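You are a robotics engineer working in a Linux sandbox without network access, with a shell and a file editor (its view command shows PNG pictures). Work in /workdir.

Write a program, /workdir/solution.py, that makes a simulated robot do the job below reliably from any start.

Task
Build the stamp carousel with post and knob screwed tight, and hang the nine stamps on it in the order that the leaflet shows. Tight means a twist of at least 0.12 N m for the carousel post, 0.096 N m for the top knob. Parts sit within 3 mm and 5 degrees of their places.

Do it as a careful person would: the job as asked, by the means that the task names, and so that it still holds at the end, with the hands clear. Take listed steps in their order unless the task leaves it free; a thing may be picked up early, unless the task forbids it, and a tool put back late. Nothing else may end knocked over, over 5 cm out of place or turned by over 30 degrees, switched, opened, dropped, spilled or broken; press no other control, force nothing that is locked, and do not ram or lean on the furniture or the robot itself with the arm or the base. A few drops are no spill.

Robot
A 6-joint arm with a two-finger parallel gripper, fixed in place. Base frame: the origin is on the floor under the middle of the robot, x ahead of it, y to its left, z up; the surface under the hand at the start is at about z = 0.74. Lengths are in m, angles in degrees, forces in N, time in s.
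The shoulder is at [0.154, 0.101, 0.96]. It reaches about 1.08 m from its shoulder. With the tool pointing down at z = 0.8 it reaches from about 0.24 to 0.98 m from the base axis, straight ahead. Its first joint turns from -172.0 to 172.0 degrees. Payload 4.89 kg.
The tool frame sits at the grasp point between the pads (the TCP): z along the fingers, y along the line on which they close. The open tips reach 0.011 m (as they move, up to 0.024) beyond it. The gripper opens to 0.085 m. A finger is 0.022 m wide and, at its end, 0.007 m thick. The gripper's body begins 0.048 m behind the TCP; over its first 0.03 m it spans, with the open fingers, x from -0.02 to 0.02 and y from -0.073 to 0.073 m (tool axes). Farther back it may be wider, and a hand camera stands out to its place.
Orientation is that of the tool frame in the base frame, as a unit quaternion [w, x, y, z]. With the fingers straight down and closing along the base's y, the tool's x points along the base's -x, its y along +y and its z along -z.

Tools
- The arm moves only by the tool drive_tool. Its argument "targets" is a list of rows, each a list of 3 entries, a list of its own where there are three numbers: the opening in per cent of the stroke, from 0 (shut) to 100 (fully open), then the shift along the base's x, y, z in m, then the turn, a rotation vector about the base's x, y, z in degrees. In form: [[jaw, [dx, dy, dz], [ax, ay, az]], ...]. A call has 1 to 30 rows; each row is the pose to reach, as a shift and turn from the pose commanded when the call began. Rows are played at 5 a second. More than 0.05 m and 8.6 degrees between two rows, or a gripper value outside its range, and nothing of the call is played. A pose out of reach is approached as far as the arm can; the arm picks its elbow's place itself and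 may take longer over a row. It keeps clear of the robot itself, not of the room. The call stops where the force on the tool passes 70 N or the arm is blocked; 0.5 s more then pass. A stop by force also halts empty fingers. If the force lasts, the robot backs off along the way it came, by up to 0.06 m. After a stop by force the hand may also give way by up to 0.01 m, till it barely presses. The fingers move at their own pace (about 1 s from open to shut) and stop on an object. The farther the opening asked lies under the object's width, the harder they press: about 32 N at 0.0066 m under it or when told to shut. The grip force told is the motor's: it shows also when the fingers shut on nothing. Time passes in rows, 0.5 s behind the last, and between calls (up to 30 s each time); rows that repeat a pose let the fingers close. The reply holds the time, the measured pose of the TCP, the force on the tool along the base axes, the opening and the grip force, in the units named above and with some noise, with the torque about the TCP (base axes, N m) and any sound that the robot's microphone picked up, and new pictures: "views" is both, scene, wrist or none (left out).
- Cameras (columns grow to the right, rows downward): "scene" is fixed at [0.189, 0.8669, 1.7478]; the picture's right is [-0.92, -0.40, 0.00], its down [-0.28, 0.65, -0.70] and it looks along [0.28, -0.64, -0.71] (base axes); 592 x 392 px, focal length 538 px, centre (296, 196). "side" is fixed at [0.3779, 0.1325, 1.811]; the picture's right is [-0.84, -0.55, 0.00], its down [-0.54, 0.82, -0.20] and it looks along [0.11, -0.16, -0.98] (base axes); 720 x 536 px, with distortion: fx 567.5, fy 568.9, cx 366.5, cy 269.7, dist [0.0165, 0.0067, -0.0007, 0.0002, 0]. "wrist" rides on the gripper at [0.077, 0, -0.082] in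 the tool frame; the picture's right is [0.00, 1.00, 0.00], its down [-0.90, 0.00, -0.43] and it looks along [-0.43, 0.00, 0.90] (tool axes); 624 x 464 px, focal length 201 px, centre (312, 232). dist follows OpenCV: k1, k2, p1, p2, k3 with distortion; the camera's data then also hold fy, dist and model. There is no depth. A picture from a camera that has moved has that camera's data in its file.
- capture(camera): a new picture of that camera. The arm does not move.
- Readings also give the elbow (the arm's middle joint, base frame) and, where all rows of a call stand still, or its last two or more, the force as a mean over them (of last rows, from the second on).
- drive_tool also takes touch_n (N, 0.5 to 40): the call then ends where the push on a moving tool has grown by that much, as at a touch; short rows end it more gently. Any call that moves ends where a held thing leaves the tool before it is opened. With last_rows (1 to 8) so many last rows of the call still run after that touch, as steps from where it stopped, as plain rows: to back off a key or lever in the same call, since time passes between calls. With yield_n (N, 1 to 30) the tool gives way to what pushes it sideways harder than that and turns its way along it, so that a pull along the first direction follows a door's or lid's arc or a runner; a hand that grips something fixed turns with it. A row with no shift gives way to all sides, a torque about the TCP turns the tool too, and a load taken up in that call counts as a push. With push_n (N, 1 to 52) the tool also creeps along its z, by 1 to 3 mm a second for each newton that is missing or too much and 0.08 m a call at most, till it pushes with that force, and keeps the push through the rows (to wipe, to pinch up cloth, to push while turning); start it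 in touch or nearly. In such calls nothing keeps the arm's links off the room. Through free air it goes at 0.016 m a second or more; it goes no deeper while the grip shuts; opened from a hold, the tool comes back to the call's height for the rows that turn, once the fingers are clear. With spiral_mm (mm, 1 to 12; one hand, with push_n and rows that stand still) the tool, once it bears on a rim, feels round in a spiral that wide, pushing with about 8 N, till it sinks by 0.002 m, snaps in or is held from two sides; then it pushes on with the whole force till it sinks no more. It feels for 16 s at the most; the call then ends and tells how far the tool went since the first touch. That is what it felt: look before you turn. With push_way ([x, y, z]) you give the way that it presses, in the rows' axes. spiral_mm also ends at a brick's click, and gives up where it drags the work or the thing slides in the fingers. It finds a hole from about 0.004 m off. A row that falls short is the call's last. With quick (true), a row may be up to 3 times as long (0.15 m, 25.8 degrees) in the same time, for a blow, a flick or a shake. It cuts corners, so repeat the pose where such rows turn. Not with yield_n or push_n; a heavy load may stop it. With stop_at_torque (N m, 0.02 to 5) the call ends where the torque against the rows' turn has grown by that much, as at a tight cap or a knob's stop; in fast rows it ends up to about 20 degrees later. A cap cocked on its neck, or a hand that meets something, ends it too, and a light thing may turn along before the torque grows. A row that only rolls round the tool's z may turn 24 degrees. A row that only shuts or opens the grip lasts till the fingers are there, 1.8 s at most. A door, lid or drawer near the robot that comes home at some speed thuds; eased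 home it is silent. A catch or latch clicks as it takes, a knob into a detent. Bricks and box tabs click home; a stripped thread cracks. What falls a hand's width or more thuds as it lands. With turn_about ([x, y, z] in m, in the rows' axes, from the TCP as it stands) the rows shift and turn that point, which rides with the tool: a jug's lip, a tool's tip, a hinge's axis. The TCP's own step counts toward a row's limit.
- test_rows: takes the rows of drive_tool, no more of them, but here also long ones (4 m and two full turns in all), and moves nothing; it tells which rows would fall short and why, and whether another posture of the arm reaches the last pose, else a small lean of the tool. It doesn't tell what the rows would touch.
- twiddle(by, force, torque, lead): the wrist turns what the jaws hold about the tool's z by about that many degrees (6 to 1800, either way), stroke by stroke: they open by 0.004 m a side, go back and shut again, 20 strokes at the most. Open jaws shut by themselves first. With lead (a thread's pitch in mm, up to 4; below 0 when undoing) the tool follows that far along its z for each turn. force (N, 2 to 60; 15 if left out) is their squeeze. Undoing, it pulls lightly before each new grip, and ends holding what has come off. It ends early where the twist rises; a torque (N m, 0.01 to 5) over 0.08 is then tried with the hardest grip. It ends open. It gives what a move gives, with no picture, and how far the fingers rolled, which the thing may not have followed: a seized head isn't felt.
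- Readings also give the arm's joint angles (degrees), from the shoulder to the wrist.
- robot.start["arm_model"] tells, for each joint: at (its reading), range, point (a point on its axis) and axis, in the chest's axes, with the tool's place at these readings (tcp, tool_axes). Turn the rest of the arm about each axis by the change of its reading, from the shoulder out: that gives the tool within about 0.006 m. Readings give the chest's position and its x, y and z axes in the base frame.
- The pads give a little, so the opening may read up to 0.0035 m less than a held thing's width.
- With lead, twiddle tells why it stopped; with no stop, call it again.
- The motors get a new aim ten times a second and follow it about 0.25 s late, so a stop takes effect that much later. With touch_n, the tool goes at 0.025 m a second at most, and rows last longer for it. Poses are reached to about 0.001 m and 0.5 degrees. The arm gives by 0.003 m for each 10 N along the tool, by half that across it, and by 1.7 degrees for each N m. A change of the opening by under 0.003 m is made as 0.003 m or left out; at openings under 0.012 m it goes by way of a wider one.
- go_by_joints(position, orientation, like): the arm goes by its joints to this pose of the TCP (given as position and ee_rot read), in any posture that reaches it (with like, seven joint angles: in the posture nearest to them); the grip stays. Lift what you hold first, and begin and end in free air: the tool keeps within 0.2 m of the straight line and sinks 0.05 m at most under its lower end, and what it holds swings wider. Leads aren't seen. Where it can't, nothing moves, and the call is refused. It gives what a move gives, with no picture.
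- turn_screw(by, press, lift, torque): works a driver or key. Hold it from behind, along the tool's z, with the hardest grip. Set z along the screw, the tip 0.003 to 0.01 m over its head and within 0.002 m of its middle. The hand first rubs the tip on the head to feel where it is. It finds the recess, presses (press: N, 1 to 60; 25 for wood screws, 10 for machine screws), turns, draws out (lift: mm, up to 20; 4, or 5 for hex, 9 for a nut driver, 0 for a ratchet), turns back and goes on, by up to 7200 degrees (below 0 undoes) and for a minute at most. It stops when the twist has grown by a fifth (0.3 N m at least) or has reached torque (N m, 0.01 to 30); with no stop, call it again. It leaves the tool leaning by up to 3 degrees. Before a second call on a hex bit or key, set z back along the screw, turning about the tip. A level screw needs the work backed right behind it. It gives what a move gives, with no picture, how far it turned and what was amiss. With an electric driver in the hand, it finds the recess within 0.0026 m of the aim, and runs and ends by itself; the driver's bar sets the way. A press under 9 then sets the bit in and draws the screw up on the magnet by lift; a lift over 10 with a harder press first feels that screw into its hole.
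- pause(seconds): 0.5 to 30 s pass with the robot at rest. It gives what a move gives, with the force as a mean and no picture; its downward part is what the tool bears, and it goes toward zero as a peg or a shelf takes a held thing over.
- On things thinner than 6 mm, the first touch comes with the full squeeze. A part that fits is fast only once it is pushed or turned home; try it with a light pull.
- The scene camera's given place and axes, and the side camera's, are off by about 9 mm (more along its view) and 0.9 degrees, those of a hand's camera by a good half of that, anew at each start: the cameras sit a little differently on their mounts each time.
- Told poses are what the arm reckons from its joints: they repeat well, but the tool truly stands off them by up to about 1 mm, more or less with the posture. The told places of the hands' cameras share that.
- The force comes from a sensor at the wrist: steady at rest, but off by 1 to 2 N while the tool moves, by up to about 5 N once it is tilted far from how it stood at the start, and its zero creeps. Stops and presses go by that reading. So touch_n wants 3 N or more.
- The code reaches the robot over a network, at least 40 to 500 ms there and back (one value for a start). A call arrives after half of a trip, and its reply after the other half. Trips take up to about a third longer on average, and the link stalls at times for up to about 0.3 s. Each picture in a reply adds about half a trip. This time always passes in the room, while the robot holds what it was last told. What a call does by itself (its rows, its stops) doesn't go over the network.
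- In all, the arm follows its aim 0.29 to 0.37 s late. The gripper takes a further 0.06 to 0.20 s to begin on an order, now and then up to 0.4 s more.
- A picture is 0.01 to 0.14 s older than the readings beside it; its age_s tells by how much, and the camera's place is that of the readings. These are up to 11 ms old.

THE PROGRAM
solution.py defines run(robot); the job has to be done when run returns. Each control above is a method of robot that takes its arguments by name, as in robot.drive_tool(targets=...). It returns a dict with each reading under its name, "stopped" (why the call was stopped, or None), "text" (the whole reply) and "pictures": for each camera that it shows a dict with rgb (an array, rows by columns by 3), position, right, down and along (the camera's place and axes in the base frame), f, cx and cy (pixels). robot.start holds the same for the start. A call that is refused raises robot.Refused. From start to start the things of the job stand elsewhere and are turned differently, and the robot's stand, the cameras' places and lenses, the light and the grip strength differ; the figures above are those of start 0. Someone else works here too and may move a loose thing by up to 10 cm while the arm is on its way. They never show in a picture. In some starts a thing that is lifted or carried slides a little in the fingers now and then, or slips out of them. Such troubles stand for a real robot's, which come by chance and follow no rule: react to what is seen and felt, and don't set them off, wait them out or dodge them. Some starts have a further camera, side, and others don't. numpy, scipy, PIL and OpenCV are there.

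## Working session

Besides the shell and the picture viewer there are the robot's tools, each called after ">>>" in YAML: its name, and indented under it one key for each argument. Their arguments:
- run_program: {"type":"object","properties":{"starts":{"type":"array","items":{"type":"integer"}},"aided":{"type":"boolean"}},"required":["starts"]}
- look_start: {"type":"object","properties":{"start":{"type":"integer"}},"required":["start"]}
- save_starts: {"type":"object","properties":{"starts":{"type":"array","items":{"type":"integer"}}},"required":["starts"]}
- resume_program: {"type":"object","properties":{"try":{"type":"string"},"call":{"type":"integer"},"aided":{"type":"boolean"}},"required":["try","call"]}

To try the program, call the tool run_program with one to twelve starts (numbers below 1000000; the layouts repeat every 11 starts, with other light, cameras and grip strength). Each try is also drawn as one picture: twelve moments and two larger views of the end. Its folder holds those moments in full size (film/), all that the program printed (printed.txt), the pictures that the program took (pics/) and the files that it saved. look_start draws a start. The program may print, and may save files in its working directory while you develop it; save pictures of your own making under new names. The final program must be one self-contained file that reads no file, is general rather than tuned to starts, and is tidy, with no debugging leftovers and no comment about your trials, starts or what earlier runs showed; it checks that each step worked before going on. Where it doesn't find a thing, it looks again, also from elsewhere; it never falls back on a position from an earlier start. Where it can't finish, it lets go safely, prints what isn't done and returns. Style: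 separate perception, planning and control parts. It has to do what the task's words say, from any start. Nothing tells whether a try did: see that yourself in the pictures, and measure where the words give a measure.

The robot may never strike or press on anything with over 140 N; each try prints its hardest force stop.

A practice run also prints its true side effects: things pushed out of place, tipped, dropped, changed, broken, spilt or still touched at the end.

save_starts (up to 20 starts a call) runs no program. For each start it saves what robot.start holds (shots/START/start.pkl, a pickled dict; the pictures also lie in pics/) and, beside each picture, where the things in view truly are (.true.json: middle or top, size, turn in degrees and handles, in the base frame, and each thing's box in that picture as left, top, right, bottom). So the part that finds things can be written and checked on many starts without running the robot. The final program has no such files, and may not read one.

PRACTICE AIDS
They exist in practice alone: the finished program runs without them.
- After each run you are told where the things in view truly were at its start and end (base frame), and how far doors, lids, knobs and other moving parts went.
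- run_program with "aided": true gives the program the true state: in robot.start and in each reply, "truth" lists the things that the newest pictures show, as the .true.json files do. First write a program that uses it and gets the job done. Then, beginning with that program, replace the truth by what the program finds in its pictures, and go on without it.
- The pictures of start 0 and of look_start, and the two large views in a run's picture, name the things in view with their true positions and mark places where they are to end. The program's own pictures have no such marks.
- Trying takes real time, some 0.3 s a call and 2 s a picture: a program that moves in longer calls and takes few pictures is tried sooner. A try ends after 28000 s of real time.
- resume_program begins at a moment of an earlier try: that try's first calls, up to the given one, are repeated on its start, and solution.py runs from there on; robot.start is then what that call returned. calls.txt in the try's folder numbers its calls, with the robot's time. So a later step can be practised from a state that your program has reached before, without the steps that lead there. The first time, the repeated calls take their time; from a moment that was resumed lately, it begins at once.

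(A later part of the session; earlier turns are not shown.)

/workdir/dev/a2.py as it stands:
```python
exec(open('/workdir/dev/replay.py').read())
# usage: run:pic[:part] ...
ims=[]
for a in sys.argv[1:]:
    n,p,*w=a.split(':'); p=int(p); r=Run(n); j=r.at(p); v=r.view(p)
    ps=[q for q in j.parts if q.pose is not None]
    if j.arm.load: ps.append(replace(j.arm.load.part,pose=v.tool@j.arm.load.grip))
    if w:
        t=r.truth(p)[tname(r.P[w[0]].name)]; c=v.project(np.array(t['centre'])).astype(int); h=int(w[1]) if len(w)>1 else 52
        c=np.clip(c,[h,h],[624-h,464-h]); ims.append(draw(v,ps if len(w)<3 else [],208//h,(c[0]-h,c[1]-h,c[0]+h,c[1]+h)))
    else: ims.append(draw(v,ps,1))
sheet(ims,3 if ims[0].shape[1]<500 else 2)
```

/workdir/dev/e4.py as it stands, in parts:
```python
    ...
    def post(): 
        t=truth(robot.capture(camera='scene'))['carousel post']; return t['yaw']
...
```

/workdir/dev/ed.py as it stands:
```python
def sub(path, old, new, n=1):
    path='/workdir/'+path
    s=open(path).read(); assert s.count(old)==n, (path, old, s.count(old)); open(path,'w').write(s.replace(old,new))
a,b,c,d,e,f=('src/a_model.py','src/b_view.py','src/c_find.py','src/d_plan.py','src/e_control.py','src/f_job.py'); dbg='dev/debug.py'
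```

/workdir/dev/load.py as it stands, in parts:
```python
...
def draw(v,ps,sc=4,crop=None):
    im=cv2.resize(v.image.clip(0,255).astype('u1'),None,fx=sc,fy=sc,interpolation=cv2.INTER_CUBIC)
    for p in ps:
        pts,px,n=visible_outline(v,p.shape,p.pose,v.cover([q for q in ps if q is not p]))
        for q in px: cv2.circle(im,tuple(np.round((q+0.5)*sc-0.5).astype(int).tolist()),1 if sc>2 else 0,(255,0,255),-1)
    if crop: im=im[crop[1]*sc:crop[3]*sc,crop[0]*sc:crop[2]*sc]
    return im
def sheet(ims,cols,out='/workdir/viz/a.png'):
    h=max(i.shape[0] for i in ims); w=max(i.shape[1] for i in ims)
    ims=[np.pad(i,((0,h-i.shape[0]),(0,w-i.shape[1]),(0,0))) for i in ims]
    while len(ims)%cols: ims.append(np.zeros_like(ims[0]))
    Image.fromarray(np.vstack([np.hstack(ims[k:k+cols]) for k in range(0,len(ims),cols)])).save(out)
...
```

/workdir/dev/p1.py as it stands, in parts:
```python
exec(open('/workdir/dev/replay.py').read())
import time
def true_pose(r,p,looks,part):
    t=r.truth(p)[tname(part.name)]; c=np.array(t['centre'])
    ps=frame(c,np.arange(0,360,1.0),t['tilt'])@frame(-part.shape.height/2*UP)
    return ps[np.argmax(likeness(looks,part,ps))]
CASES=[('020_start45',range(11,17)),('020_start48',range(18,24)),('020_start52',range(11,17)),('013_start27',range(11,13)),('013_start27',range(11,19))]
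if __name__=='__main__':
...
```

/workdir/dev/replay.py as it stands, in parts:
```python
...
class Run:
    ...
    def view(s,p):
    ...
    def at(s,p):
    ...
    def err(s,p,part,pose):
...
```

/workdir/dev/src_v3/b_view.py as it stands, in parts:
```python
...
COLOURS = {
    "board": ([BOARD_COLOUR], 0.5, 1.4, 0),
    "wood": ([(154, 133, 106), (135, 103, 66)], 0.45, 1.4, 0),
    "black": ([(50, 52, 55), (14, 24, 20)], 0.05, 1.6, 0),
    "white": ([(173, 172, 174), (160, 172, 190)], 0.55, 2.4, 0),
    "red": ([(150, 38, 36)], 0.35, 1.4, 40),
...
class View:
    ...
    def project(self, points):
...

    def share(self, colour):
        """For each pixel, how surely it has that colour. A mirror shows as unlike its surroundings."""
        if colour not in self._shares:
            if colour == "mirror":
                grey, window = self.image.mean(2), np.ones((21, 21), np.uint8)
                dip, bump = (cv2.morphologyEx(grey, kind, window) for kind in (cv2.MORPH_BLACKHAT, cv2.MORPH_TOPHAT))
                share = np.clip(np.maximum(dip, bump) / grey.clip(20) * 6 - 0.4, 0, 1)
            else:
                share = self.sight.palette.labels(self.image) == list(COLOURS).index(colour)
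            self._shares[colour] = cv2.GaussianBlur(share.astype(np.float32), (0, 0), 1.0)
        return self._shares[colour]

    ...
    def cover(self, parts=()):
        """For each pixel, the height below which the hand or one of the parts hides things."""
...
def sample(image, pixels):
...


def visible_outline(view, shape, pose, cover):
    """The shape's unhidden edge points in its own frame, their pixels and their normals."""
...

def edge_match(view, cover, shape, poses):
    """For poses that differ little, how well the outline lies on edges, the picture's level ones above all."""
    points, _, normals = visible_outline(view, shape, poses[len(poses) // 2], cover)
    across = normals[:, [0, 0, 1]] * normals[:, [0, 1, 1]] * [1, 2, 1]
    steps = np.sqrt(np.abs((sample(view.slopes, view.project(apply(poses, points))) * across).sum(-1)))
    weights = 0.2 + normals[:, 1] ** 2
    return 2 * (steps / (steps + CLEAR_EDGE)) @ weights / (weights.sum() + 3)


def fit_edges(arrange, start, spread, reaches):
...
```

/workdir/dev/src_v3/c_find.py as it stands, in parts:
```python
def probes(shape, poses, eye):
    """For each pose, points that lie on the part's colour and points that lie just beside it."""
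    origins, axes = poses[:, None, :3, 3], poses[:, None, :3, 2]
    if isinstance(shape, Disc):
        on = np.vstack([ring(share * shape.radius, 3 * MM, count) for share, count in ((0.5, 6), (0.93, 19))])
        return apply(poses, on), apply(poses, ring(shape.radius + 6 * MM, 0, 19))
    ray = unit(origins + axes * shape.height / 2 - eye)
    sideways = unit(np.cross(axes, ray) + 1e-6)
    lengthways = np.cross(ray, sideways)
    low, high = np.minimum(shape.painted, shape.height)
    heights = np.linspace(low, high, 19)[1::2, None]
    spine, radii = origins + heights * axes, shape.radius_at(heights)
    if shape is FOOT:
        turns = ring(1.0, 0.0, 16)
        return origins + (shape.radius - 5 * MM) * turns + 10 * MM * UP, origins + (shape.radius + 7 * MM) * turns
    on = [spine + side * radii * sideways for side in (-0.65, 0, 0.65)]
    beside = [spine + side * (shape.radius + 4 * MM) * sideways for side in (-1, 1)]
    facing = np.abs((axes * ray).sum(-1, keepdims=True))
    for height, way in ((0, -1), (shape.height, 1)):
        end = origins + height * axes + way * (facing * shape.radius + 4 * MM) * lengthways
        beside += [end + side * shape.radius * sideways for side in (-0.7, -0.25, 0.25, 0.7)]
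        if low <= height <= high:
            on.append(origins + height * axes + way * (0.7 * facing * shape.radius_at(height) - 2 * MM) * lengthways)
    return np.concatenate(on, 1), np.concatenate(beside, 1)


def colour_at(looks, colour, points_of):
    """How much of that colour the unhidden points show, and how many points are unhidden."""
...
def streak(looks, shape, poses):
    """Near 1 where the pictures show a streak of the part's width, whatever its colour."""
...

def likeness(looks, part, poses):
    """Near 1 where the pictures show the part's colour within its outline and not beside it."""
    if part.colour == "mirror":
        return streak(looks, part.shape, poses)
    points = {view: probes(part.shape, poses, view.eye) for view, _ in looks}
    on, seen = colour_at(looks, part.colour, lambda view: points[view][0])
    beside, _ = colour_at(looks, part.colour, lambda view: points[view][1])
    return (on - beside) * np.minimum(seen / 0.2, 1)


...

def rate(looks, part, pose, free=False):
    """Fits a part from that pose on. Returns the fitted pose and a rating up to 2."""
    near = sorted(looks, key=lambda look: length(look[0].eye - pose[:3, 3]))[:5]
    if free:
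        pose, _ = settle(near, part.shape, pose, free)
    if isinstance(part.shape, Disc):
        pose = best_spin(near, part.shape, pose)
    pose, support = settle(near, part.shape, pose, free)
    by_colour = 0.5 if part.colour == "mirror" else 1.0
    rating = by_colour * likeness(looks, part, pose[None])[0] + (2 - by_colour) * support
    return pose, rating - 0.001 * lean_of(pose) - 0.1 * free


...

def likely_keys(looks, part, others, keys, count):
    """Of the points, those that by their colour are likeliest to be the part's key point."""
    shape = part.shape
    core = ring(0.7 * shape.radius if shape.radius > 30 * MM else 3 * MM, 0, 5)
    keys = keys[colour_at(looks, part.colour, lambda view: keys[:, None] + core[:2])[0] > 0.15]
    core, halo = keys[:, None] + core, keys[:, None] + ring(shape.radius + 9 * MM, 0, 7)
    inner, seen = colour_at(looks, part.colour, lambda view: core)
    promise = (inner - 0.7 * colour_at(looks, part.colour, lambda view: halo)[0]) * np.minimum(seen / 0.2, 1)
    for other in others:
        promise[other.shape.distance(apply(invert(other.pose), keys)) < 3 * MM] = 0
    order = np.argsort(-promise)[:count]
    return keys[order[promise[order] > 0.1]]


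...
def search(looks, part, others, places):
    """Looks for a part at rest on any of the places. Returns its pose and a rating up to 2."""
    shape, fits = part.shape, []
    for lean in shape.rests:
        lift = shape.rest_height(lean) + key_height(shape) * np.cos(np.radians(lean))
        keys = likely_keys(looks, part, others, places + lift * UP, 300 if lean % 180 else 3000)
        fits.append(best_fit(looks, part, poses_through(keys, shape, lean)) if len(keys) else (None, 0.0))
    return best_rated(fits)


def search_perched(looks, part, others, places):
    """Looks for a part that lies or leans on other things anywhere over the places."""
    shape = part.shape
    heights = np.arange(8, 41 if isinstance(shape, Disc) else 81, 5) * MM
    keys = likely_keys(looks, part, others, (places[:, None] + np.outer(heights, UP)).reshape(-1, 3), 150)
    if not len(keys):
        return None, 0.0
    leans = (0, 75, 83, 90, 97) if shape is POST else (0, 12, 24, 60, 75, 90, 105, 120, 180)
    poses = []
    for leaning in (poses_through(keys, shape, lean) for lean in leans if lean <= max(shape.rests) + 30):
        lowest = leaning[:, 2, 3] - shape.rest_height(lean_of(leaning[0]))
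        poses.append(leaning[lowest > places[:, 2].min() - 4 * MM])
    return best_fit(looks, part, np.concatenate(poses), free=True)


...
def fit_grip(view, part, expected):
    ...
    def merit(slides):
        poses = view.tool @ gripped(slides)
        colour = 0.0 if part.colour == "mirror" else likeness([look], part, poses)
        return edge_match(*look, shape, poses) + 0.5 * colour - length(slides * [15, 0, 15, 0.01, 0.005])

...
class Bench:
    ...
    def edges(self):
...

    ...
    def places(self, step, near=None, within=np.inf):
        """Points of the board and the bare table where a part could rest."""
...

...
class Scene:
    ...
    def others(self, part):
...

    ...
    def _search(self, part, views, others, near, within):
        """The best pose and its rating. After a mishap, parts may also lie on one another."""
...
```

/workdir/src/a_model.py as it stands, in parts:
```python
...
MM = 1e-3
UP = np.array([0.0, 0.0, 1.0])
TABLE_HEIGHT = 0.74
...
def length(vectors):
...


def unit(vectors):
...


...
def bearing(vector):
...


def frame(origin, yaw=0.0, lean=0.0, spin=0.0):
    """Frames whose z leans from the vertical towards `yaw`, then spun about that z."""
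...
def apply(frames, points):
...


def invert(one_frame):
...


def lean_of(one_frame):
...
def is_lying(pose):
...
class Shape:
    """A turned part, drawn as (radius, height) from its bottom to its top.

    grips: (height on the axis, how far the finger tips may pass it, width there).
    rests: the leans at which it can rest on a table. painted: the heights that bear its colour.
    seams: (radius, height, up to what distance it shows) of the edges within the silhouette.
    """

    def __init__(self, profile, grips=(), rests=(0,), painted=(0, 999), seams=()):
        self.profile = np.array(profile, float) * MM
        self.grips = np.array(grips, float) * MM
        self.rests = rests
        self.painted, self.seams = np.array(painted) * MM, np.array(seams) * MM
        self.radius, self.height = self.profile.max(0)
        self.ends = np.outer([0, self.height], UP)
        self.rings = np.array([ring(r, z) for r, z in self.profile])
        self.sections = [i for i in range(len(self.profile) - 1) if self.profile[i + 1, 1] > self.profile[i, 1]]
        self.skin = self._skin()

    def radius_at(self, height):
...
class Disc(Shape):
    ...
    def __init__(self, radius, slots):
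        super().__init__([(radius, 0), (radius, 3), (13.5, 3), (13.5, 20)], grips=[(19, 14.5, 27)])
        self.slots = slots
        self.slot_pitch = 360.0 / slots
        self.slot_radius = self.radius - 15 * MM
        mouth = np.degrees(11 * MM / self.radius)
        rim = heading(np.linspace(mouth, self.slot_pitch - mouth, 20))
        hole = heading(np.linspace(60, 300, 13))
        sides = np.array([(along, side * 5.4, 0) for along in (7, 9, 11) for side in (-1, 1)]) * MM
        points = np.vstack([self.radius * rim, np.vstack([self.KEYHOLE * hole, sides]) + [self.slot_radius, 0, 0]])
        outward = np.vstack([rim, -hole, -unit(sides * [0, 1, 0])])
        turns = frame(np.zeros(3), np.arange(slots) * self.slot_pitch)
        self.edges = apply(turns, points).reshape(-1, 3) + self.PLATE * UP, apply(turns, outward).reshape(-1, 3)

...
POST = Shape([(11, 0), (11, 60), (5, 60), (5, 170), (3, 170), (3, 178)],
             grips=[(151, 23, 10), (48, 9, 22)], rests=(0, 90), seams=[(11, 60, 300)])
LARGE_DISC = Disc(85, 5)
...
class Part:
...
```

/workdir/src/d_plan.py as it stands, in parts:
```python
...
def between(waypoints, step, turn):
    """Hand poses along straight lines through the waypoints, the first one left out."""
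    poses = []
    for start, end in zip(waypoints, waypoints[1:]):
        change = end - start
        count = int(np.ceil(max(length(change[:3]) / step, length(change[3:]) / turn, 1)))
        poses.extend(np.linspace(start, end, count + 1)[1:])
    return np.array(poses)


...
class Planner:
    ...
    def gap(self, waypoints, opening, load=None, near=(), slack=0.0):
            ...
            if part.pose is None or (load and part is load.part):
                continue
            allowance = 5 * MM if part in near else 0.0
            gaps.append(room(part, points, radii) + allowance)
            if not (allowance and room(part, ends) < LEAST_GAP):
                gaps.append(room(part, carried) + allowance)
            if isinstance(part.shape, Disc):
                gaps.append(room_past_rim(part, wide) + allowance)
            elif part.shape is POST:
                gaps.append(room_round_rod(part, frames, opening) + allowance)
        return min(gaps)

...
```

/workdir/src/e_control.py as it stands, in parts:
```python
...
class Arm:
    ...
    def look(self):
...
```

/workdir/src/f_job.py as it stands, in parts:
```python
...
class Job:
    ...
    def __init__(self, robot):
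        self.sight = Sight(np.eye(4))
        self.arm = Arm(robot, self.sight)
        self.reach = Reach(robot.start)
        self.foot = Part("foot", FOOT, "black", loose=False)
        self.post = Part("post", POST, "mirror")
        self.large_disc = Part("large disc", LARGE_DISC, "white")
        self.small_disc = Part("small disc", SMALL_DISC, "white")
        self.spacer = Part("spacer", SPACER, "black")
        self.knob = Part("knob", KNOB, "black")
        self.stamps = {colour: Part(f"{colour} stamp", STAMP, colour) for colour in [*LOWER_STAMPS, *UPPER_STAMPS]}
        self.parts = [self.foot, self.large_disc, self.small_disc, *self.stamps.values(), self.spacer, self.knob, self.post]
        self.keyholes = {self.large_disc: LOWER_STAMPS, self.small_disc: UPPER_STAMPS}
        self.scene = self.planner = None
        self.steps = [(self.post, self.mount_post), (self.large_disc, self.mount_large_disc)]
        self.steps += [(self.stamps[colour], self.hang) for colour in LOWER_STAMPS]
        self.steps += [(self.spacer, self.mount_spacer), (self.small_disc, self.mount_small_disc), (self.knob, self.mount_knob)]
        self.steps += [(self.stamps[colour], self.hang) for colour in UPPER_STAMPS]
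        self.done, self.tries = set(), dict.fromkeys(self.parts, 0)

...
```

View /workdir/viz/a.png

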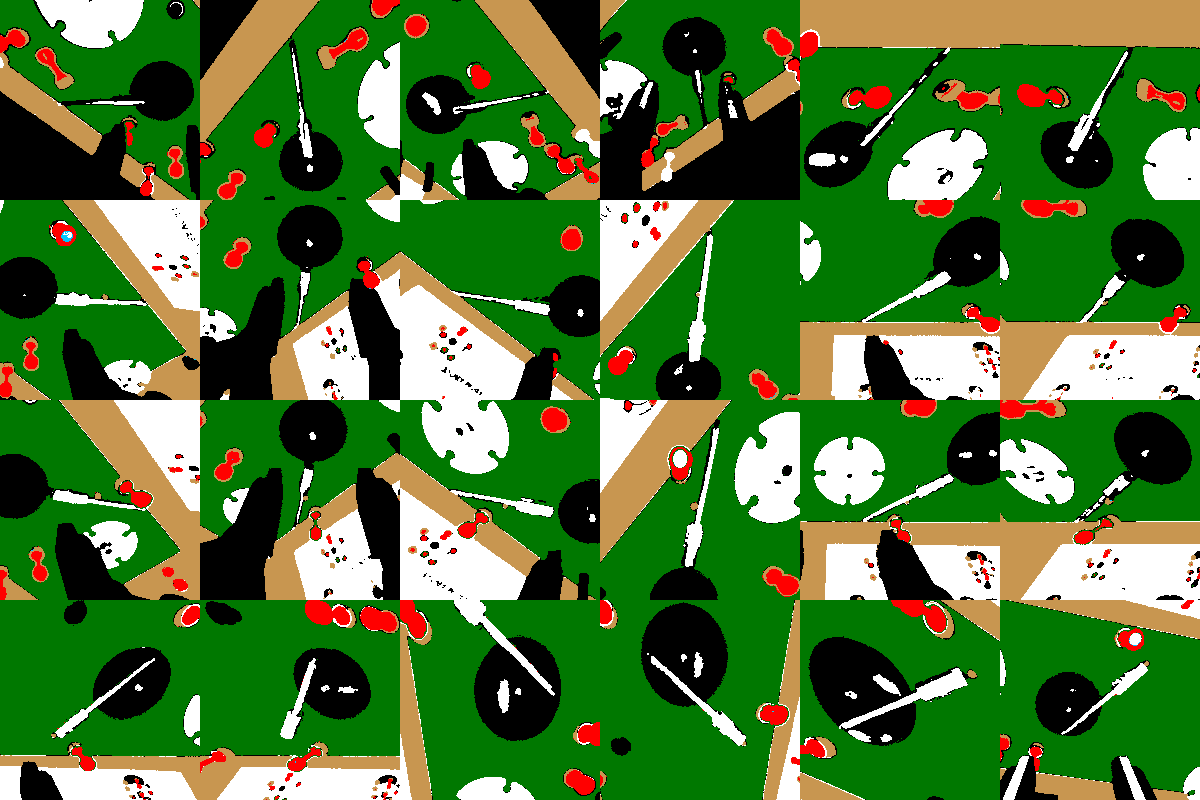

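```bash
cd /workdir && python3 dev/a2.py "020_start44:32:large disc:104:x" "020_start44:33:large disc:104:x" "020_start44:34:large disc:104:x" ; for f in runs/0{05,06,07,08,09,10,11,12,13,14,15,16,17,18,19}_*/log.txt; do grep -B4 "RECOVER.*slipped" $f 2>/dev/null | grep "took\|drive_tool\|RECOVER" | sed "s|^|$(basename $(dirname $f)) |" | cut -c1-190; done | head -80
```

```text
013_start26  489.1 c176 p30  took blue stamp [0.695, -0.122, 0.819, 0.0, 0.0] off [-0.2, 0.3, -0.2] 0.0248 [0.4, 0.0, 1.3]
013_start26  492.1 c177 p30    drive_tool blue stamp [0.7626, -0.001, 0.939] [0.0, 0.2, 1.0] 0.0 stopped in row 11: the held thing left the tool; the command  ['heard: thud'] 
013_start26  492.1 c177 p30 RECOVER <run_path>.Trouble: it slipped out of the fingers ['hang', 'travel', 'move', '_play', '_call', '_call']
013_start27   80.6 c25 p10  took post [0.741, -0.163, 0.898, -150.0, 0.0] off [0.2, 0.0, -0.4] 0.0099 [0.7, -0.3, 0.0]
013_start27   82.2 c26 p10    drive_tool post [0.7415, -0.163, 0.9838] [-0.1, -0.1, -0.4] 0.0 stopped in row 5: the held thing left the tool; the commande  [] 
013_start27   82.2 c26 p10 RECOVER <run_path>.Trouble: it slipped out of the fingers ['mount_post', 'slip_on', 'travel', 'move', '_play', '_call', '_call']
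013_start29  139.3 c47 p16  took post [0.678, 0.206, 0.898, 0.0, 0.0] off [0.6, -0.1, 0.4] 0.0101 [-1.0, -0.4, -0.1]
013_start29  141.2 c48 p16    drive_tool post [0.6786, 0.2053, 0.9827] [-0.9, -0.5, 0.1] 0.0 stopped in row 5: the held thing left the tool; the commande  [] 
013_start29  141.2 c48 p16 RECOVER <run_path>.Trouble: it slipped out of the fingers ['mount_post', 'slip_on', 'travel', 'move', '_play', '_call', '_call']
015_start25  462.7 c124 p28  took green stamp [0.602, 0.245, 0.819, -75.0, -0.0]  off [-0.0, -0.1, -0.0] 0.025 [-0.2, 0.1, 1.1]
015_start25  464.6 c125 p28    drive_tool green stamp [0.6019, 0.2452, 0.9389] [-0.6, 0.3, 0.2] 0.0 stopped in row 6: the held thing left the tool; the commande  ['heard: thud'] 
015_start25  464.6 c125 p28 RECOVER <run_path>.Trouble: it slipped out of the fingers ['hang', 'travel', 'move', '_play', '_call', '_call']
015_start25  785.3 c247 p54  took small disc [0.704, -0.218, 0.774, -75.0, 0.0]  off [-0.5, -0.1, -0.2] 0.0285 [-0.9, 0.6, 0.7]
015_start25  787.3 c248 p54    drive_tool small disc [0.7036, -0.2179, 0.8836] [-0.5, 0.4, 0.5] 0.0 stopped in row 4: the held thing left the tool; the commande  [] 
015_start25  787.3 c248 p54 RECOVER <run_path>.Trouble: it slipped out of the fingers ['mount_small_disc', 'slip_on', 'travel', 'move', '_play', '_call', '_call']
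015_start26 1074.7 c337 p66  took purple stamp [0.522, -0.291, 0.819, 0.0, 0.0]  off [0.9, -0.6, 0.4] 0.0248 [0.9, -0.3, 1.6]
015_start26 1079.0 c338 p66    drive_tool purple stamp [0.6433, -0.0345, 0.958] [0.6, -0.2, 1.3] 0.0 stopped in row 17: the held thing left the tool; the command  ['heard: thud'] 
015_start26 1079.0 c338 p66 RECOVER <run_path>.Trouble: it slipped out of the fingers ['hang', 'travel', 'move', '_play', '_call', '_call']
015_start27  680.6 c233 p47  took small disc [0.523, -0.391, 0.774, -60.0, -0.0]  off [0.1, 0.6, 0.4] 0.0273 [0.2, -0.1, 0.5]
015_start27  684.2 c234 p47    drive_tool small disc [0.622, -0.3324, 0.9708] [0.3, -0.4, -0.7] 0.0 stopped in row 13: the held thing left the tool; the command  ['heard: thud'] 
015_start27  684.2 c234 p47 RECOVER <run_path>.Trouble: it slipped out of the fingers ['mount_small_disc', 'slip_on', 'travel', 'move', '_play', '_call', '_call']
015_start31  470.1 c144 p31  took yellow stamp [0.679, -0.338, 0.819, -135.0, 0.0]  off [-0.5, -0.7, 0.7] 0.0244 [-0.4, 0.0, -0.7]
015_start31  474.1 c145 p31    drive_tool yellow stamp [0.7821, -0.1905, 0.9388] [0.3, 0.2, -0.8] 0.0 stopped in row 16: the held thing left the tool; the command  ['heard: thud'] 
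015_start31  474.1 c145 p31 RECOVER <run_path>.Trouble: it slipped out of the fingers ['hang', 'travel', 'move', '_play', '_call', '_call']
019_start40  464.0 c151 p33  took blue stamp [0.722, -0.377, 0.767, -86.441, 0.0]  off [0.3, -0.6, 0.3] 0.0244 [-0.4, 0.2, -0.2]
019_start40  466.2 c152 p33    drive_tool blue stamp [0.7215, -0.3764, 0.8922] [-1.0, 0.1, -0.1] 0.0 stopped in row 5: the held thing left the tool; the commande  [] 
019_start40  466.2 c152 p33 RECOVER <run_path>.Trouble: it slipped out of the fingers ['hang', 'fetch', 'set_down', 'travel', 'move', '_play', '_call', '_call']
019_start42 1149.6 c318 p63  took white stamp [0.649, 0.256, 0.818, 150.0, 0.0]  off [-0.5, 0.2, 0.5] 0.0243 [-0.3, 0.7, 0.2]
019_start42 1151.9 c319 p63    drive_tool white stamp [0.6605, 0.229, 0.911] [-0.4, 0.2, 0.1] 0.0 stopped in row 7: the held thing left the tool; the commande  [] 
019_start42 1151.9 c319 p63 RECOVER <run_path>.Trouble: it slipped out of the fingers ['hang', 'travel', 'move', '_play', '_call', '_call']basename: extra operand ‘runs/009_start11’
Try 'basename --help' for more information.
```

View /workdir/viz/a.png

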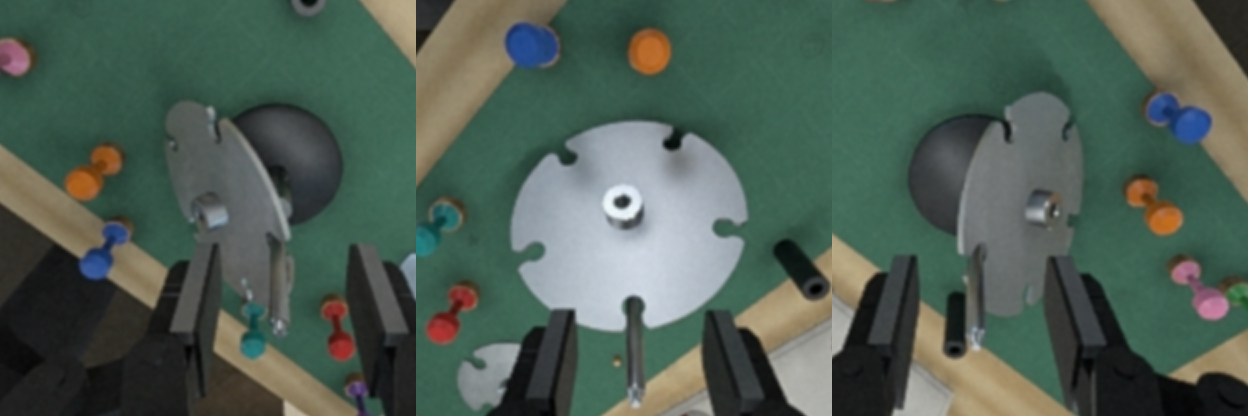

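```bash
cd /workdir && cat > /tmp/e3.py <<'E'
exec(open('/workdir/dev/ed.py').read())
sub(b,'''        """For each pixel, how surely it has that colour. A mirror shows as unlike its surroundings."""''',
'''        """For each pixel, how surely it has that colour.

        Steel shows grey where it lies. Where it stands it mirrors the table, and is merely unlike its surroundings.
        """''')
sub(b,'''            else:
                share = self.sight.palette''','''            elif colour == "steel":
                return self.share("white") + 0.6 * self.share("black")
            else:
                share = self.sight.palette''')
sub(b,'''            elif colour == "steel":
                return self.share("white") + 0.6 * self.share("black")
''','''            elif colour == "steel":
                labels = self.sight.palette.labels(self.image)
                share = (labels == list(COLOURS).index("white")) + 0.7 * (labels == list(COLOURS).index("black"))
''')
sub(c,'''def likeness(looks, part, poses):
    """Near 1 where the pictures show the part's colour within its outline and not beside it."""
    if part.colour == "mirror":
        return''','''def colour_of(part, lean):
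    return "mirror" if part.colour == "steel" and lean < 30 else part.colour


def likeness(looks, part, poses):
    """Near 1 where the pictures show the part's colour within its outline and not beside it."""
    if colour_of(part, lean_of(poses[0])) == "mirror":
        return''')
sub(c,'''    by_colour = 0.5 if part.colour == "mirror" else 1.0
    rating = by_colour * likeness(looks, part, pose[None])[0] + (2 - by_colour) * support
''','''    rating = likeness(looks, part, pose[None])[0] + support
''')
sub(c,'''def likely_keys(looks, part, others, keys, count):
    """Of the points, those that by their colour are likeliest to be the part's key point."""
    shape = part.shape
''','''def likely_keys(looks, shape, colour, others, keys, count):
    """Of the points, those that by their colour are likeliest to be the shape's key point."""
''')
sub(c,'colour_at(looks, part.colour, lambda view: keys[:, None]','colour_at(looks, colour, lambda view: keys[:, None]')
sub(c,'colour_at(looks, part.colour, lambda view: core)','colour_at(looks, colour, lambda view: core)')
sub(c,'colour_at(looks, part.colour, lambda view: halo)','colour_at(looks, colour, lambda view: halo)')
sub(c,'likely_keys(looks, part, others, places + lift * UP,','likely_keys(looks, shape, colour_of(part, lean), others, places + lift * UP,')
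sub(c,'''    heights = np.arange(8, 41 if isinstance(shape, Disc) else 81, 5) * MM
    keys = likely_keys(looks, part, others, (places[:, None] + np.outer(heights, UP)).reshape(-1, 3), 150)
''','''    keys = places[:, None] + np.outer(np.arange(8, 81, 5) * MM, UP)
    keys = likely_keys(looks, shape, part.colour, others, keys.reshape(-1, 3), 150)
''')
sub(c,'''    leans = (0, 75, 83, 90, 97) if shape is POST else (0, 12, 24, 60, 75, 90, 105, 120, 180)
    poses = []
    for leaning in (poses_through(keys, shape, lean) for lean in leans if lean <= max(shape.rests) + 30):
''','''    poses = []
    for leaning in (poses_through(keys, shape, lean) for lean in shape.perches):
''')
sub(c,'''        colour = 0.0 if part.colour == "mirror" else''','''        colour = 0.0 if shape is POST else''')
sub(f,'Part("post", POST, "mirror")','Part("post", POST, "steel")')
sub(a,'''    rests: the leans at which it can rest on a table. painted: the heights that bear its colour.
''','''    rests: the leans at which it can rest on a table. perches: those at which it may lie on other things.
    painted: the heights that bear its colour.
''')
sub(a,'''    def __init__(self, profile, grips=(), rests=(0,), painted=(0, 999), seams=()):''','''    def __init__(self, profile, grips=(), rests=(0,), perches=(0, 12, 24, 60, 75, 90, 105, 120, 180), painted=(0, 999), seams=()):''')
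sub(a,'self.rests = rests','self.rests, self.perches = rests, perches')
sub(a,'grips=[(19, 14.5, 27)])','grips=[(19, 14.5, 27)],\n                         perches=(0, 12, 24, 38, 52))')
sub(a,'rests=(0, 90), seams=[(11, 60, 300)])','rests=(0, 90), perches=(72, 80, 86, 92, 98), seams=[(11, 60, 300)])')
E
python3 /tmp/e3.py && cat > dev/p3.py <<'E'
exec(open('/workdir/dev/p1.py').read().split("if __name__")[0])
for n,pp in CASES+[('013_start29',range(17,23))]:
    r=Run(n); j=r.at(pp[-1]); post=j.post; post.pose=None; views=[r.view(p) for p in pp]; others=j.scene.others(post); j.scene.upset=True
    looks=[(v,v.cover(others)) for v in views]; T=true_pose(r,pp[-1],looks,post)
    fit,rt=rate(looks,post,T,True)
    print(n,'lik %.2f'%likeness(looks,post,T[None])[0],'free rate %.2f'%rt,'lik %.2f'%likeness(looks,post,fit[None])[0],r.err(pp[-1],post,fit))
    t=time.time(); pose,rt=j.scene._search(post,views,others,None,np.inf); print('   search %.2f'%rt,r.err(pp[-1],post,pose),'%.1fs'%(time.time()-t))
E
python3 dev/p3.py
```

```text
020_start45 lik 0.54 free rate 0.66 lik 0.47 [0.6052, -0.0273, 0.7625] lean 101 ERR [-0.8, 0.7, -0.5] tilt 99
   search 0.85 [0.6089, -0.029, 0.7547] lean 91 ERR [2.9, -1.0, -8.3] tilt 99 9.4s
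020_start48 lik 0.73 free rate 1.16 lik 0.71 [0.7346, -0.0598, 0.7598] lean 98 ERR [0.6, -0.8, -1.2] tilt 97
   search 1.15 [0.7346, -0.0598, 0.7598] lean 98 ERR [0.6, -0.8, -1.2] tilt 97 9.6s
020_start52 lik 0.78 free rate 1.15 lik 0.76 [0.8386, -0.1724, 0.7558] lean 92 ERR [0.6, 1.6, 0.8] tilt 93
   search 1.23 [0.8382, -0.1726, 0.7553] lean 91 ERR [0.2, 1.4, 0.3] tilt 93 9.4s
013_start27 lik 0.62 free rate 1.13 lik 0.73 [0.6691, -0.1016, 0.7642] lean 84 ERR [0.1, -0.6, -2.8] tilt 83
   search 1.06 [0.6655, -0.106, 0.7566] lean 90 ERR [-3.5, -5.0, -10.4] tilt 83 3.3s
013_start27 lik 0.74 free rate 1.25 lik 0.76 [0.6672, -0.1002, 0.7643] lean 81 ERR [-1.8, 0.8, -2.7] tilt 83
   search 1.29 [0.6737, -0.1055, 0.7573] lean 89 ERR [4.7, -4.5, -9.7] tilt 83 11.6s
013_start29 lik 0.63 free rate 1.18 lik 0.71 [0.6783, 0.2045, 0.8329] lean 0 ERR [1.3, -1.5, -2.1] tilt 0
   search 1.30 [0.6781, 0.2045, 0.835] lean 0 ERR [1.1, -1.5, -0.0] tilt 0 8.4s
```

```bash
cd /workdir && cat > /tmp/e4.py <<'E'
exec(open('/workdir/dev/ed.py').read())
sub(c,'''    heights = np.linspace(low, high, 19)[1::2, None]
''','''    heights = np.linspace(low, high, 37 if shape is POST else 19)[1::2, None]
''')
sub(c,'''    beside = [spine + side * (shape.radius + 4 * MM) * sideways for side in (-1, 1)]
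''','''    widths = radii + 2.5 * MM if shape is POST else shape.radius + 4 * MM
    beside = [spine + side * widths * sideways for side in (-1, 1)]
''')
sub(c,'''        end = origins + height * axes + way * (facing * shape.radius + 4 * MM) * lengthways
        beside += [end + side * shape.radius * sideways for side in (-0.7, -0.25, 0.25, 0.7)]
''','''        radius = shape.radius_at(height) if shape is POST else shape.radius
        end = origins + height * axes + way * (facing * radius + 4 * MM) * lengthways
        beside += [end + side * radius * sideways for side in (-0.7, -0.25, 0.25, 0.7)]
''')
sub(c,'''def rate(looks, part, pose, free=False):
    """Fits a part from that pose on. Returns the fitted pose and a rating up to 2."""
''','''def climb(looks, part, pose, free):
    """Fits a lying part by its colour alone, freely or at its height. Returns its pose and likeness."""
    steps = np.array(list(itertools.product((0, -1, 1), repeat=5))) * [1, 1, free, 1, free]
    to_middle = frame(part.shape.height / 2 * UP)
    for size in (4, 4, 2, 2, 2, 1, 1, 1, 0.5):
        middles = (pose @ to_middle)[:3, 3] + size * MM * steps[:, :3]
        yaws, leans = ([bearing(pose[:3, 2]), lean_of(pose)] + 0.75 * size * steps[:, 3:]).T
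        poses = frame(middles, yaws, leans) @ invert(to_middle)
        scores = likeness(looks, part, poses)
        pose = poses[np.argmax(scores)]
    return pose, scores.max()


def rate(looks, part, pose, free=False):
    """Fits a part from that pose on. Returns the fitted pose and a rating up to 2."""
    if part.shape is POST and is_lying(pose):
        pose, score = climb(looks, part, pose, free)
        return pose, 2.6 * score - 0.1 * free
''')
E
python3 /tmp/e4.py && python3 dev/p3.py
```

```text
020_start45 lik 0.53 free rate 1.34 lik 0.55 [0.6045, -0.0275, 0.761] lean 96 ERR [-1.5, 0.5, -2.0] tilt 99
   search 1.34 [0.6054, -0.0273, 0.761] lean 96 ERR [-0.6, 0.7, -2.0] tilt 99 14.7s
020_start48 lik 0.64 free rate 1.66 lik 0.68 [0.7325, -0.0575, 0.7635] lean 97 ERR [-1.5, 1.5, 2.5] tilt 97
   search 1.68 [0.7368, -0.0634, 0.7617] lean 98 ERR [2.8, -4.4, 0.7] tilt 97 5.8s
020_start52 lik 0.68 free rate 1.78 lik 0.72 [0.8385, -0.1745, 0.7575] lean 93 ERR [0.5, -0.5, 2.5] tilt 93
   search 1.79 [0.8381, -0.1734, 0.757] lean 90 ERR [0.1, 0.6, 2.0] tilt 93 5.0s
013_start27 lik 0.51 free rate 1.90 lik 0.77 [0.667, -0.101, 0.761] lean 91 ERR [-2.0, -0.0, -6.0] tilt 83
   search 1.91 [0.6665, -0.1019, 0.7638] lean 90 ERR [-2.5, -0.9, -3.2] tilt 83 2.0s
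013_start27 lik 0.52 free rate 1.97 lik 0.80 [0.6675, -0.1005, 0.7615] lean 92 ERR [-1.5, 0.5, -5.5] tilt 83
   search 1.97 [0.6665, -0.1004, 0.7618] lean 90 ERR [-2.5, 0.6, -5.2] tilt 83 5.5s
013_start29 lik 0.63 free rate 1.18 lik 0.71 [0.6783, 0.2045, 0.8329] lean 0 ERR [1.3, -1.5, -2.1] tilt 0
   search 1.63 [0.973, -0.4236, 0.8198] lean 107 ERR [296.0, -629.6, -15.2] tilt 0 15.2s
```

```bash
cd /workdir && cat > /tmp/e5.py <<'E'
exec(open('/workdir/dev/ed.py').read())
sub(c,'''    heights = np.linspace(low, high, 37 if shape is POST else 19)[1::2, None]
''','''    heights = np.linspace(low, high, 19)[1::2, None]
''')
sub(c,'''    widths = radii + 2.5 * MM if shape is POST else shape.radius + 4 * MM
    beside = [spine + side * widths * sideways for side in (-1, 1)]
''','''    beside = [spine + side * (shape.radius + 4 * MM) * sideways for side in (-1, 1)]
''')
sub(c,'''        radius = shape.radius_at(height) if shape is POST else shape.radius
        end = origins + height * axes + way * (facing * radius + 4 * MM) * lengthways
        beside += [end + side * radius * sideways for side in (-0.7, -0.25, 0.25, 0.7)]
''','''        end = origins + height * axes + way * (facing * shape.radius + 4 * MM) * lengthways
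        beside += [end + side * shape.radius * sideways for side in (-0.7, -0.25, 0.25, 0.7)]
''')
sub(c,'''def colour_of(part, lean):''','''def grey_streak(looks, shape, poses):
    """Near 1 where the pictures show steel over the part's width and length, and none on either side."""
    heights = np.linspace(0, shape.height, 45)[1::2, None]
    spine, radii = poses[:, None, :3, 3] + heights * poses[:, None, :3, 2], shape.radius_at(heights)
    hits = seen = 0.0
    for view, cover in looks:
        aside = unit(np.cross(poses[:, None, :3, 2], spine - view.eye))
        offsets = np.array([-radii - 3 * MM, radii + 3 * MM, -0.6 * radii, 0 * radii, 0.6 * radii])
        pixels = view.project(spine + offsets[:, None] * aside)
        shares = sample(view.share("steel"), pixels)
        weights = (sample(cover, pixels[:2]) < TABLE_HEIGHT + 0.04).all(0) * np.minimum(0.3 / length(spine - view.eye), 1) ** 2
        hits = hits + (weights * np.maximum(shares[2:].mean(0) - shares[:2].max(0), 0)).mean(-1)
        seen = seen + weights.mean(-1)
    return 1.5 * hits / (seen + 0.15)


def colour_of(part, lean):''')
sub(c,'''    if colour_of(part, lean_of(poses[0])) == "mirror":
        return streak(looks, part.shape, poses)
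''','''    if part.shape is POST:
        return (grey_streak if is_lying(poses[0]) else streak)(looks, POST, poses)
''')
sub(c,'2.6 * score - 0.1 * free','2 * score - 0.1 * free')
sub(b,'+ 0.7 * (labels','+ 0.55 * (labels')
E
python3 /tmp/e5.py && python3 dev/p3.py
```

```text
020_start45 lik 0.68 free rate 1.36 lik 0.73 [0.6005, -0.024, 0.7635] lean 101 ERR [-5.5, 4.0, 0.5] tilt 99
   search 1.35 [0.6012, -0.0246, 0.7635] lean 100 ERR [-4.8, 3.4, 0.5] tilt 99 14.0s
020_start48 lik 0.94 free rate 1.98 lik 1.04 [0.7365, -0.063, 0.7635] lean 99 ERR [2.5, -4.0, 2.5] tilt 97
   search 1.93 [0.7408, -0.0684, 0.7612] lean 98 ERR [6.8, -9.4, 0.2] tilt 97 4.6s
020_start52 lik 0.94 free rate 1.95 lik 1.03 [0.8405, -0.1775, 0.7565] lean 94 ERR [2.5, -3.5, 1.5] tilt 93
   search 1.96 [0.8401, -0.1769, 0.7565] lean 94 ERR [2.1, -2.9, 1.5] tilt 93 4.0s
013_start27 lik 0.66 free rate 1.33 lik 0.71 [0.668, -0.102, 0.7675] lean 84 ERR [-1.0, -1.0, 0.5] tilt 83
   search 1.34 [0.6681, -0.102, 0.7679] lean 83 ERR [-0.9, -1.0, 0.9] tilt 83 6.0s
013_start27 lik 0.68 free rate 1.40 lik 0.75 [0.668, -0.102, 0.7675] lean 83 ERR [-1.0, -1.0, 0.5] tilt 83
   search 1.41 [0.6701, -0.1035, 0.7674] lean 83 ERR [1.1, -2.5, 0.4] tilt 83 18.7s
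013_start29 lik 0.63 free rate 1.18 lik 0.71 [0.6783, 0.2045, 0.8329] lean 0 ERR [1.3, -1.5, -2.1] tilt 0
   search 1.30 [0.6781, 0.2045, 0.835] lean 0 ERR [1.1, -1.5, -0.0] tilt 0 15.2s
```

```bash
cd /workdir && cat > dev/p4.py <<'E'
exec(open('/workdir/dev/p1.py').read().split("if __name__")[0])
n,pp=CASES[1]
r=Run(n); j=r.at(pp[-1]); post=j.post; post.pose=None; views=[r.view(p) for p in pp]; others=j.scene.others(post); j.scene.upset=True
looks=[(v,v.cover(others)) for v in views]; T=true_pose(r,pp[-1],looks,post)
for l in looks+[None]: print([round(likeness([l] if l else looks,post,(T@frame(s*MM*UP))[None])[0],2) for s in range(-12,16,3)])
post.pose=T; ims=[]
for v in views:
    c=v.project(post.middle).astype(int); h=69; c=np.clip(c,[h,h],[624-h,464-h]); ims.append(draw(v,[post],3,(c[0]-h,c[1]-h,c[0]+h,c[1]+h)))
sheet(ims,3)
E
python3 dev/p4.py
```

```text
[np.float64(0.62), np.float64(0.64), np.float64(0.69), np.float64(0.72), np.float64(0.73), np.float64(0.8), np.float64(0.8), np.float64(0.79), np.float64(0.79), np.float64(0.78)]
[np.float64(0.59), np.float64(0.62), np.float64(0.66), np.float64(0.66), np.float64(0.67), np.float64(0.7), np.float64(0.69), np.float64(0.72), np.float64(0.69), np.float64(0.67)]
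[np.float64(0.68), np.float64(0.69), np.float64(0.73), np.float64(0.76), np.float64(0.79), np.float64(0.82), np.float64(0.84), np.float64(0.8), np.float64(0.82), np.float64(0.78)]
[np.float64(0.82), np.float64(0.81), np.float64(0.86), np.float64(0.87), np.float64(0.9), np.float64(0.93), np.float64(0.9), np.float64(0.91), np.float64(0.89), np.float64(0.86)]
[np.float64(0.64), np.float64(0.68), np.float64(0.72), np.float64(0.69), np.float64(0.74), np.float64(0.75), np.float64(0.78), np.float64(0.72), np.float64(0.72), np.float64(0.72)]
[np.float64(0.64), np.float64(0.72), np.float64(0.73), np.float64(0.73), np.float64(0.74), np.float64(0.78), np.float64(0.76), np.float64(0.75), np.float64(0.77), np.float64(0.77)]
[np.float64(0.81), np.float64(0.84), np.float64(0.89), np.float64(0.91), np.float64(0.94), np.float64(0.98), np.float64(0.98), np.float64(0.96), np.float64(0.96), np.float64(0.94)]
```

View /workdir/viz/a.png

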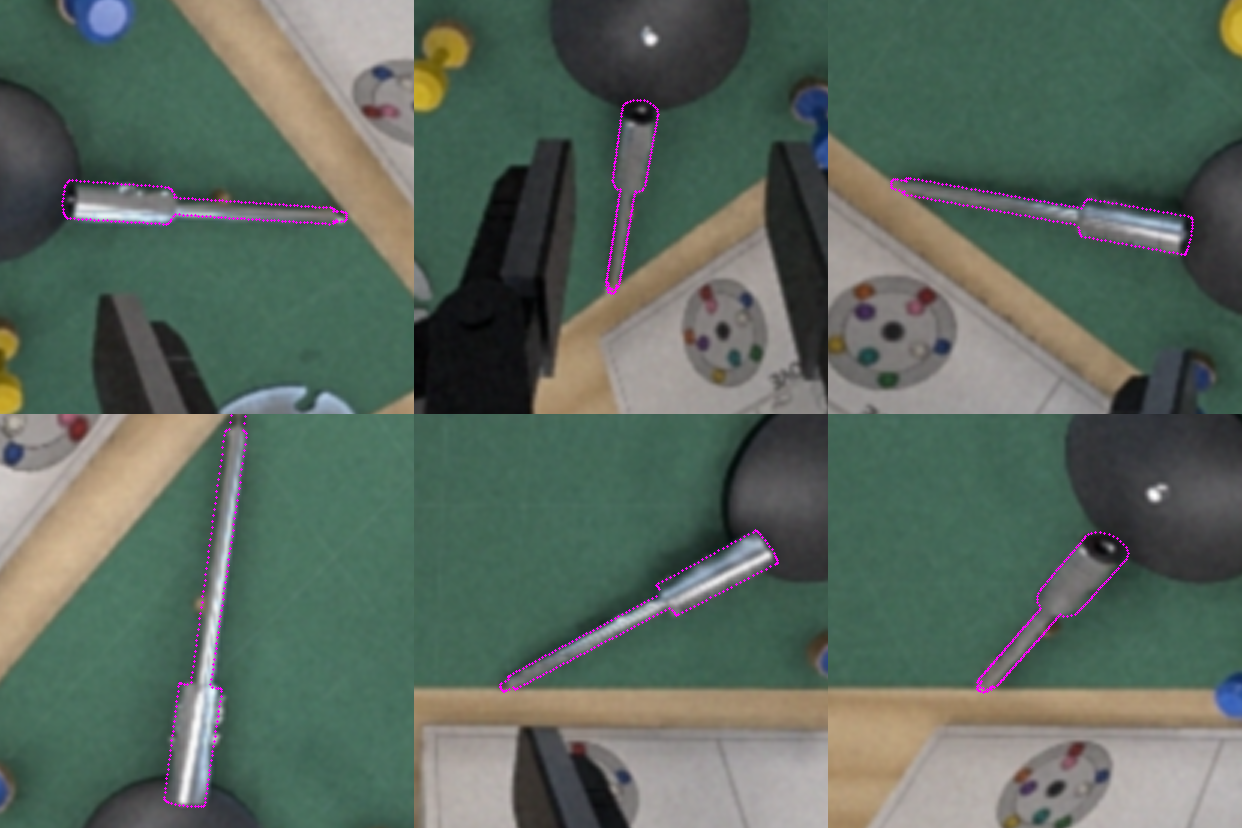

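```bash
cd /workdir && cat > /tmp/e6.py <<'E'
exec(open('/workdir/dev/ed.py').read())
sub(c,'''    if part.shape is POST and is_lying(pose):
        pose, score = climb(looks, part, pose, free)
        return pose, 2 * score - 0.1 * free
    near = sorted(looks, key=lambda look: length(look[0].eye - pose[:3, 3]))[:5]
''','''    near = sorted(looks, key=lambda look: length(look[0].eye - pose[:3, 3]))[:5]
    if part.shape is POST and is_lying(pose):
        pose, score = climb(looks, part, pose, free)
        return slid_to_edges(near, POST, pose), 2 * score - 0.1 * free
''')
sub(c,'''def rate(looks, part, pose, free=False):''','''def slid_to_edges(looks, shape, pose):
    """The pose, shifted along the part's axis until its ends and steps lie on edges."""
    poses = pose @ frame(np.outer(np.arange(-14, 15), MM * UP))
    return poses[np.argmax(sum(edge_match(*look, shape, poses, crosswise=pose[:3, 2]) for look in looks))]


def rate(looks, part, pose, free=False):''')
sub(b,'''def edge_match(view, cover, shape, poses):
    """For poses that differ little, how well the outline lies on edges, the picture's level ones above all."""
    points, _, normals = visible_outline(view, shape, poses[len(poses) // 2], cover)
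''','''def edge_match(view, cover, shape, poses, crosswise=None):
    """For poses that differ little, how well the outline lies on edges, the picture's level ones above all."""
    points, _, normals = visible_outline(view, shape, poses[len(poses) // 2], cover)
''')
sub(b,'''    weights = 0.2 + normals[:, 1] ** 2
''','''    weights = 0.2 + normals[:, 1] ** 2
    if crosswise is not None:
        weights = (normals @ unit(np.diff(view.project(apply(poses[0], shape.ends)), axis=0)[0])) ** 2
''')
E
python3 /tmp/e6.py && python3 dev/p3.py
```

```text
020_start45 lik 0.68 free rate 1.36 lik 0.70 [0.6044, -0.0269, 0.7645] lean 101 ERR [-1.6, 1.1, 1.5] tilt 99
   search 1.35 [0.6044, -0.0269, 0.7642] lean 100 ERR [-1.6, 1.1, 1.2] tilt 99 13.3s
020_start48 lik 0.94 free rate 1.98 lik 1.01 [0.7353, -0.0614, 0.7638] lean 99 ERR [1.3, -2.4, 2.8] tilt 97
   search 1.83 [0.7359, -0.0622, 0.7621] lean 98 ERR [1.9, -3.2, 1.1] tilt 97 4.5s
020_start52 lik 0.94 free rate 1.95 lik 0.99 [0.8377, -0.1734, 0.7569] lean 94 ERR [-0.3, 0.6, 1.9] tilt 93
   search 1.96 [0.8379, -0.1731, 0.7569] lean 94 ERR [-0.1, 0.9, 1.9] tilt 93 3.4s
013_start27 lik 0.66 free rate 1.33 lik 0.70 [0.6688, -0.1026, 0.7674] lean 84 ERR [-0.2, -1.6, 0.4] tilt 83
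   search 1.34 [0.6689, -0.1026, 0.7677] lean 83 ERR [-0.1, -1.6, 0.7] tilt 83 5.4s
013_start27 lik 0.68 free rate 1.40 lik 0.75 [0.668, -0.102, 0.7675] lean 83 ERR [-1.0, -1.0, 0.5] tilt 83
   search 1.41 [0.6686, -0.1022, 0.7676] lean 83 ERR [-0.4, -1.2, 0.6] tilt 83 20.2s
013_start29 lik 0.63 free rate 1.18 lik 0.71 [0.6783, 0.2045, 0.8329] lean 0 ERR [1.3, -1.5, -2.1] tilt 0
   search 1.30 [0.6781, 0.2045, 0.835] lean 0 ERR [1.1, -1.5, -0.0] tilt 0 16.9s
```

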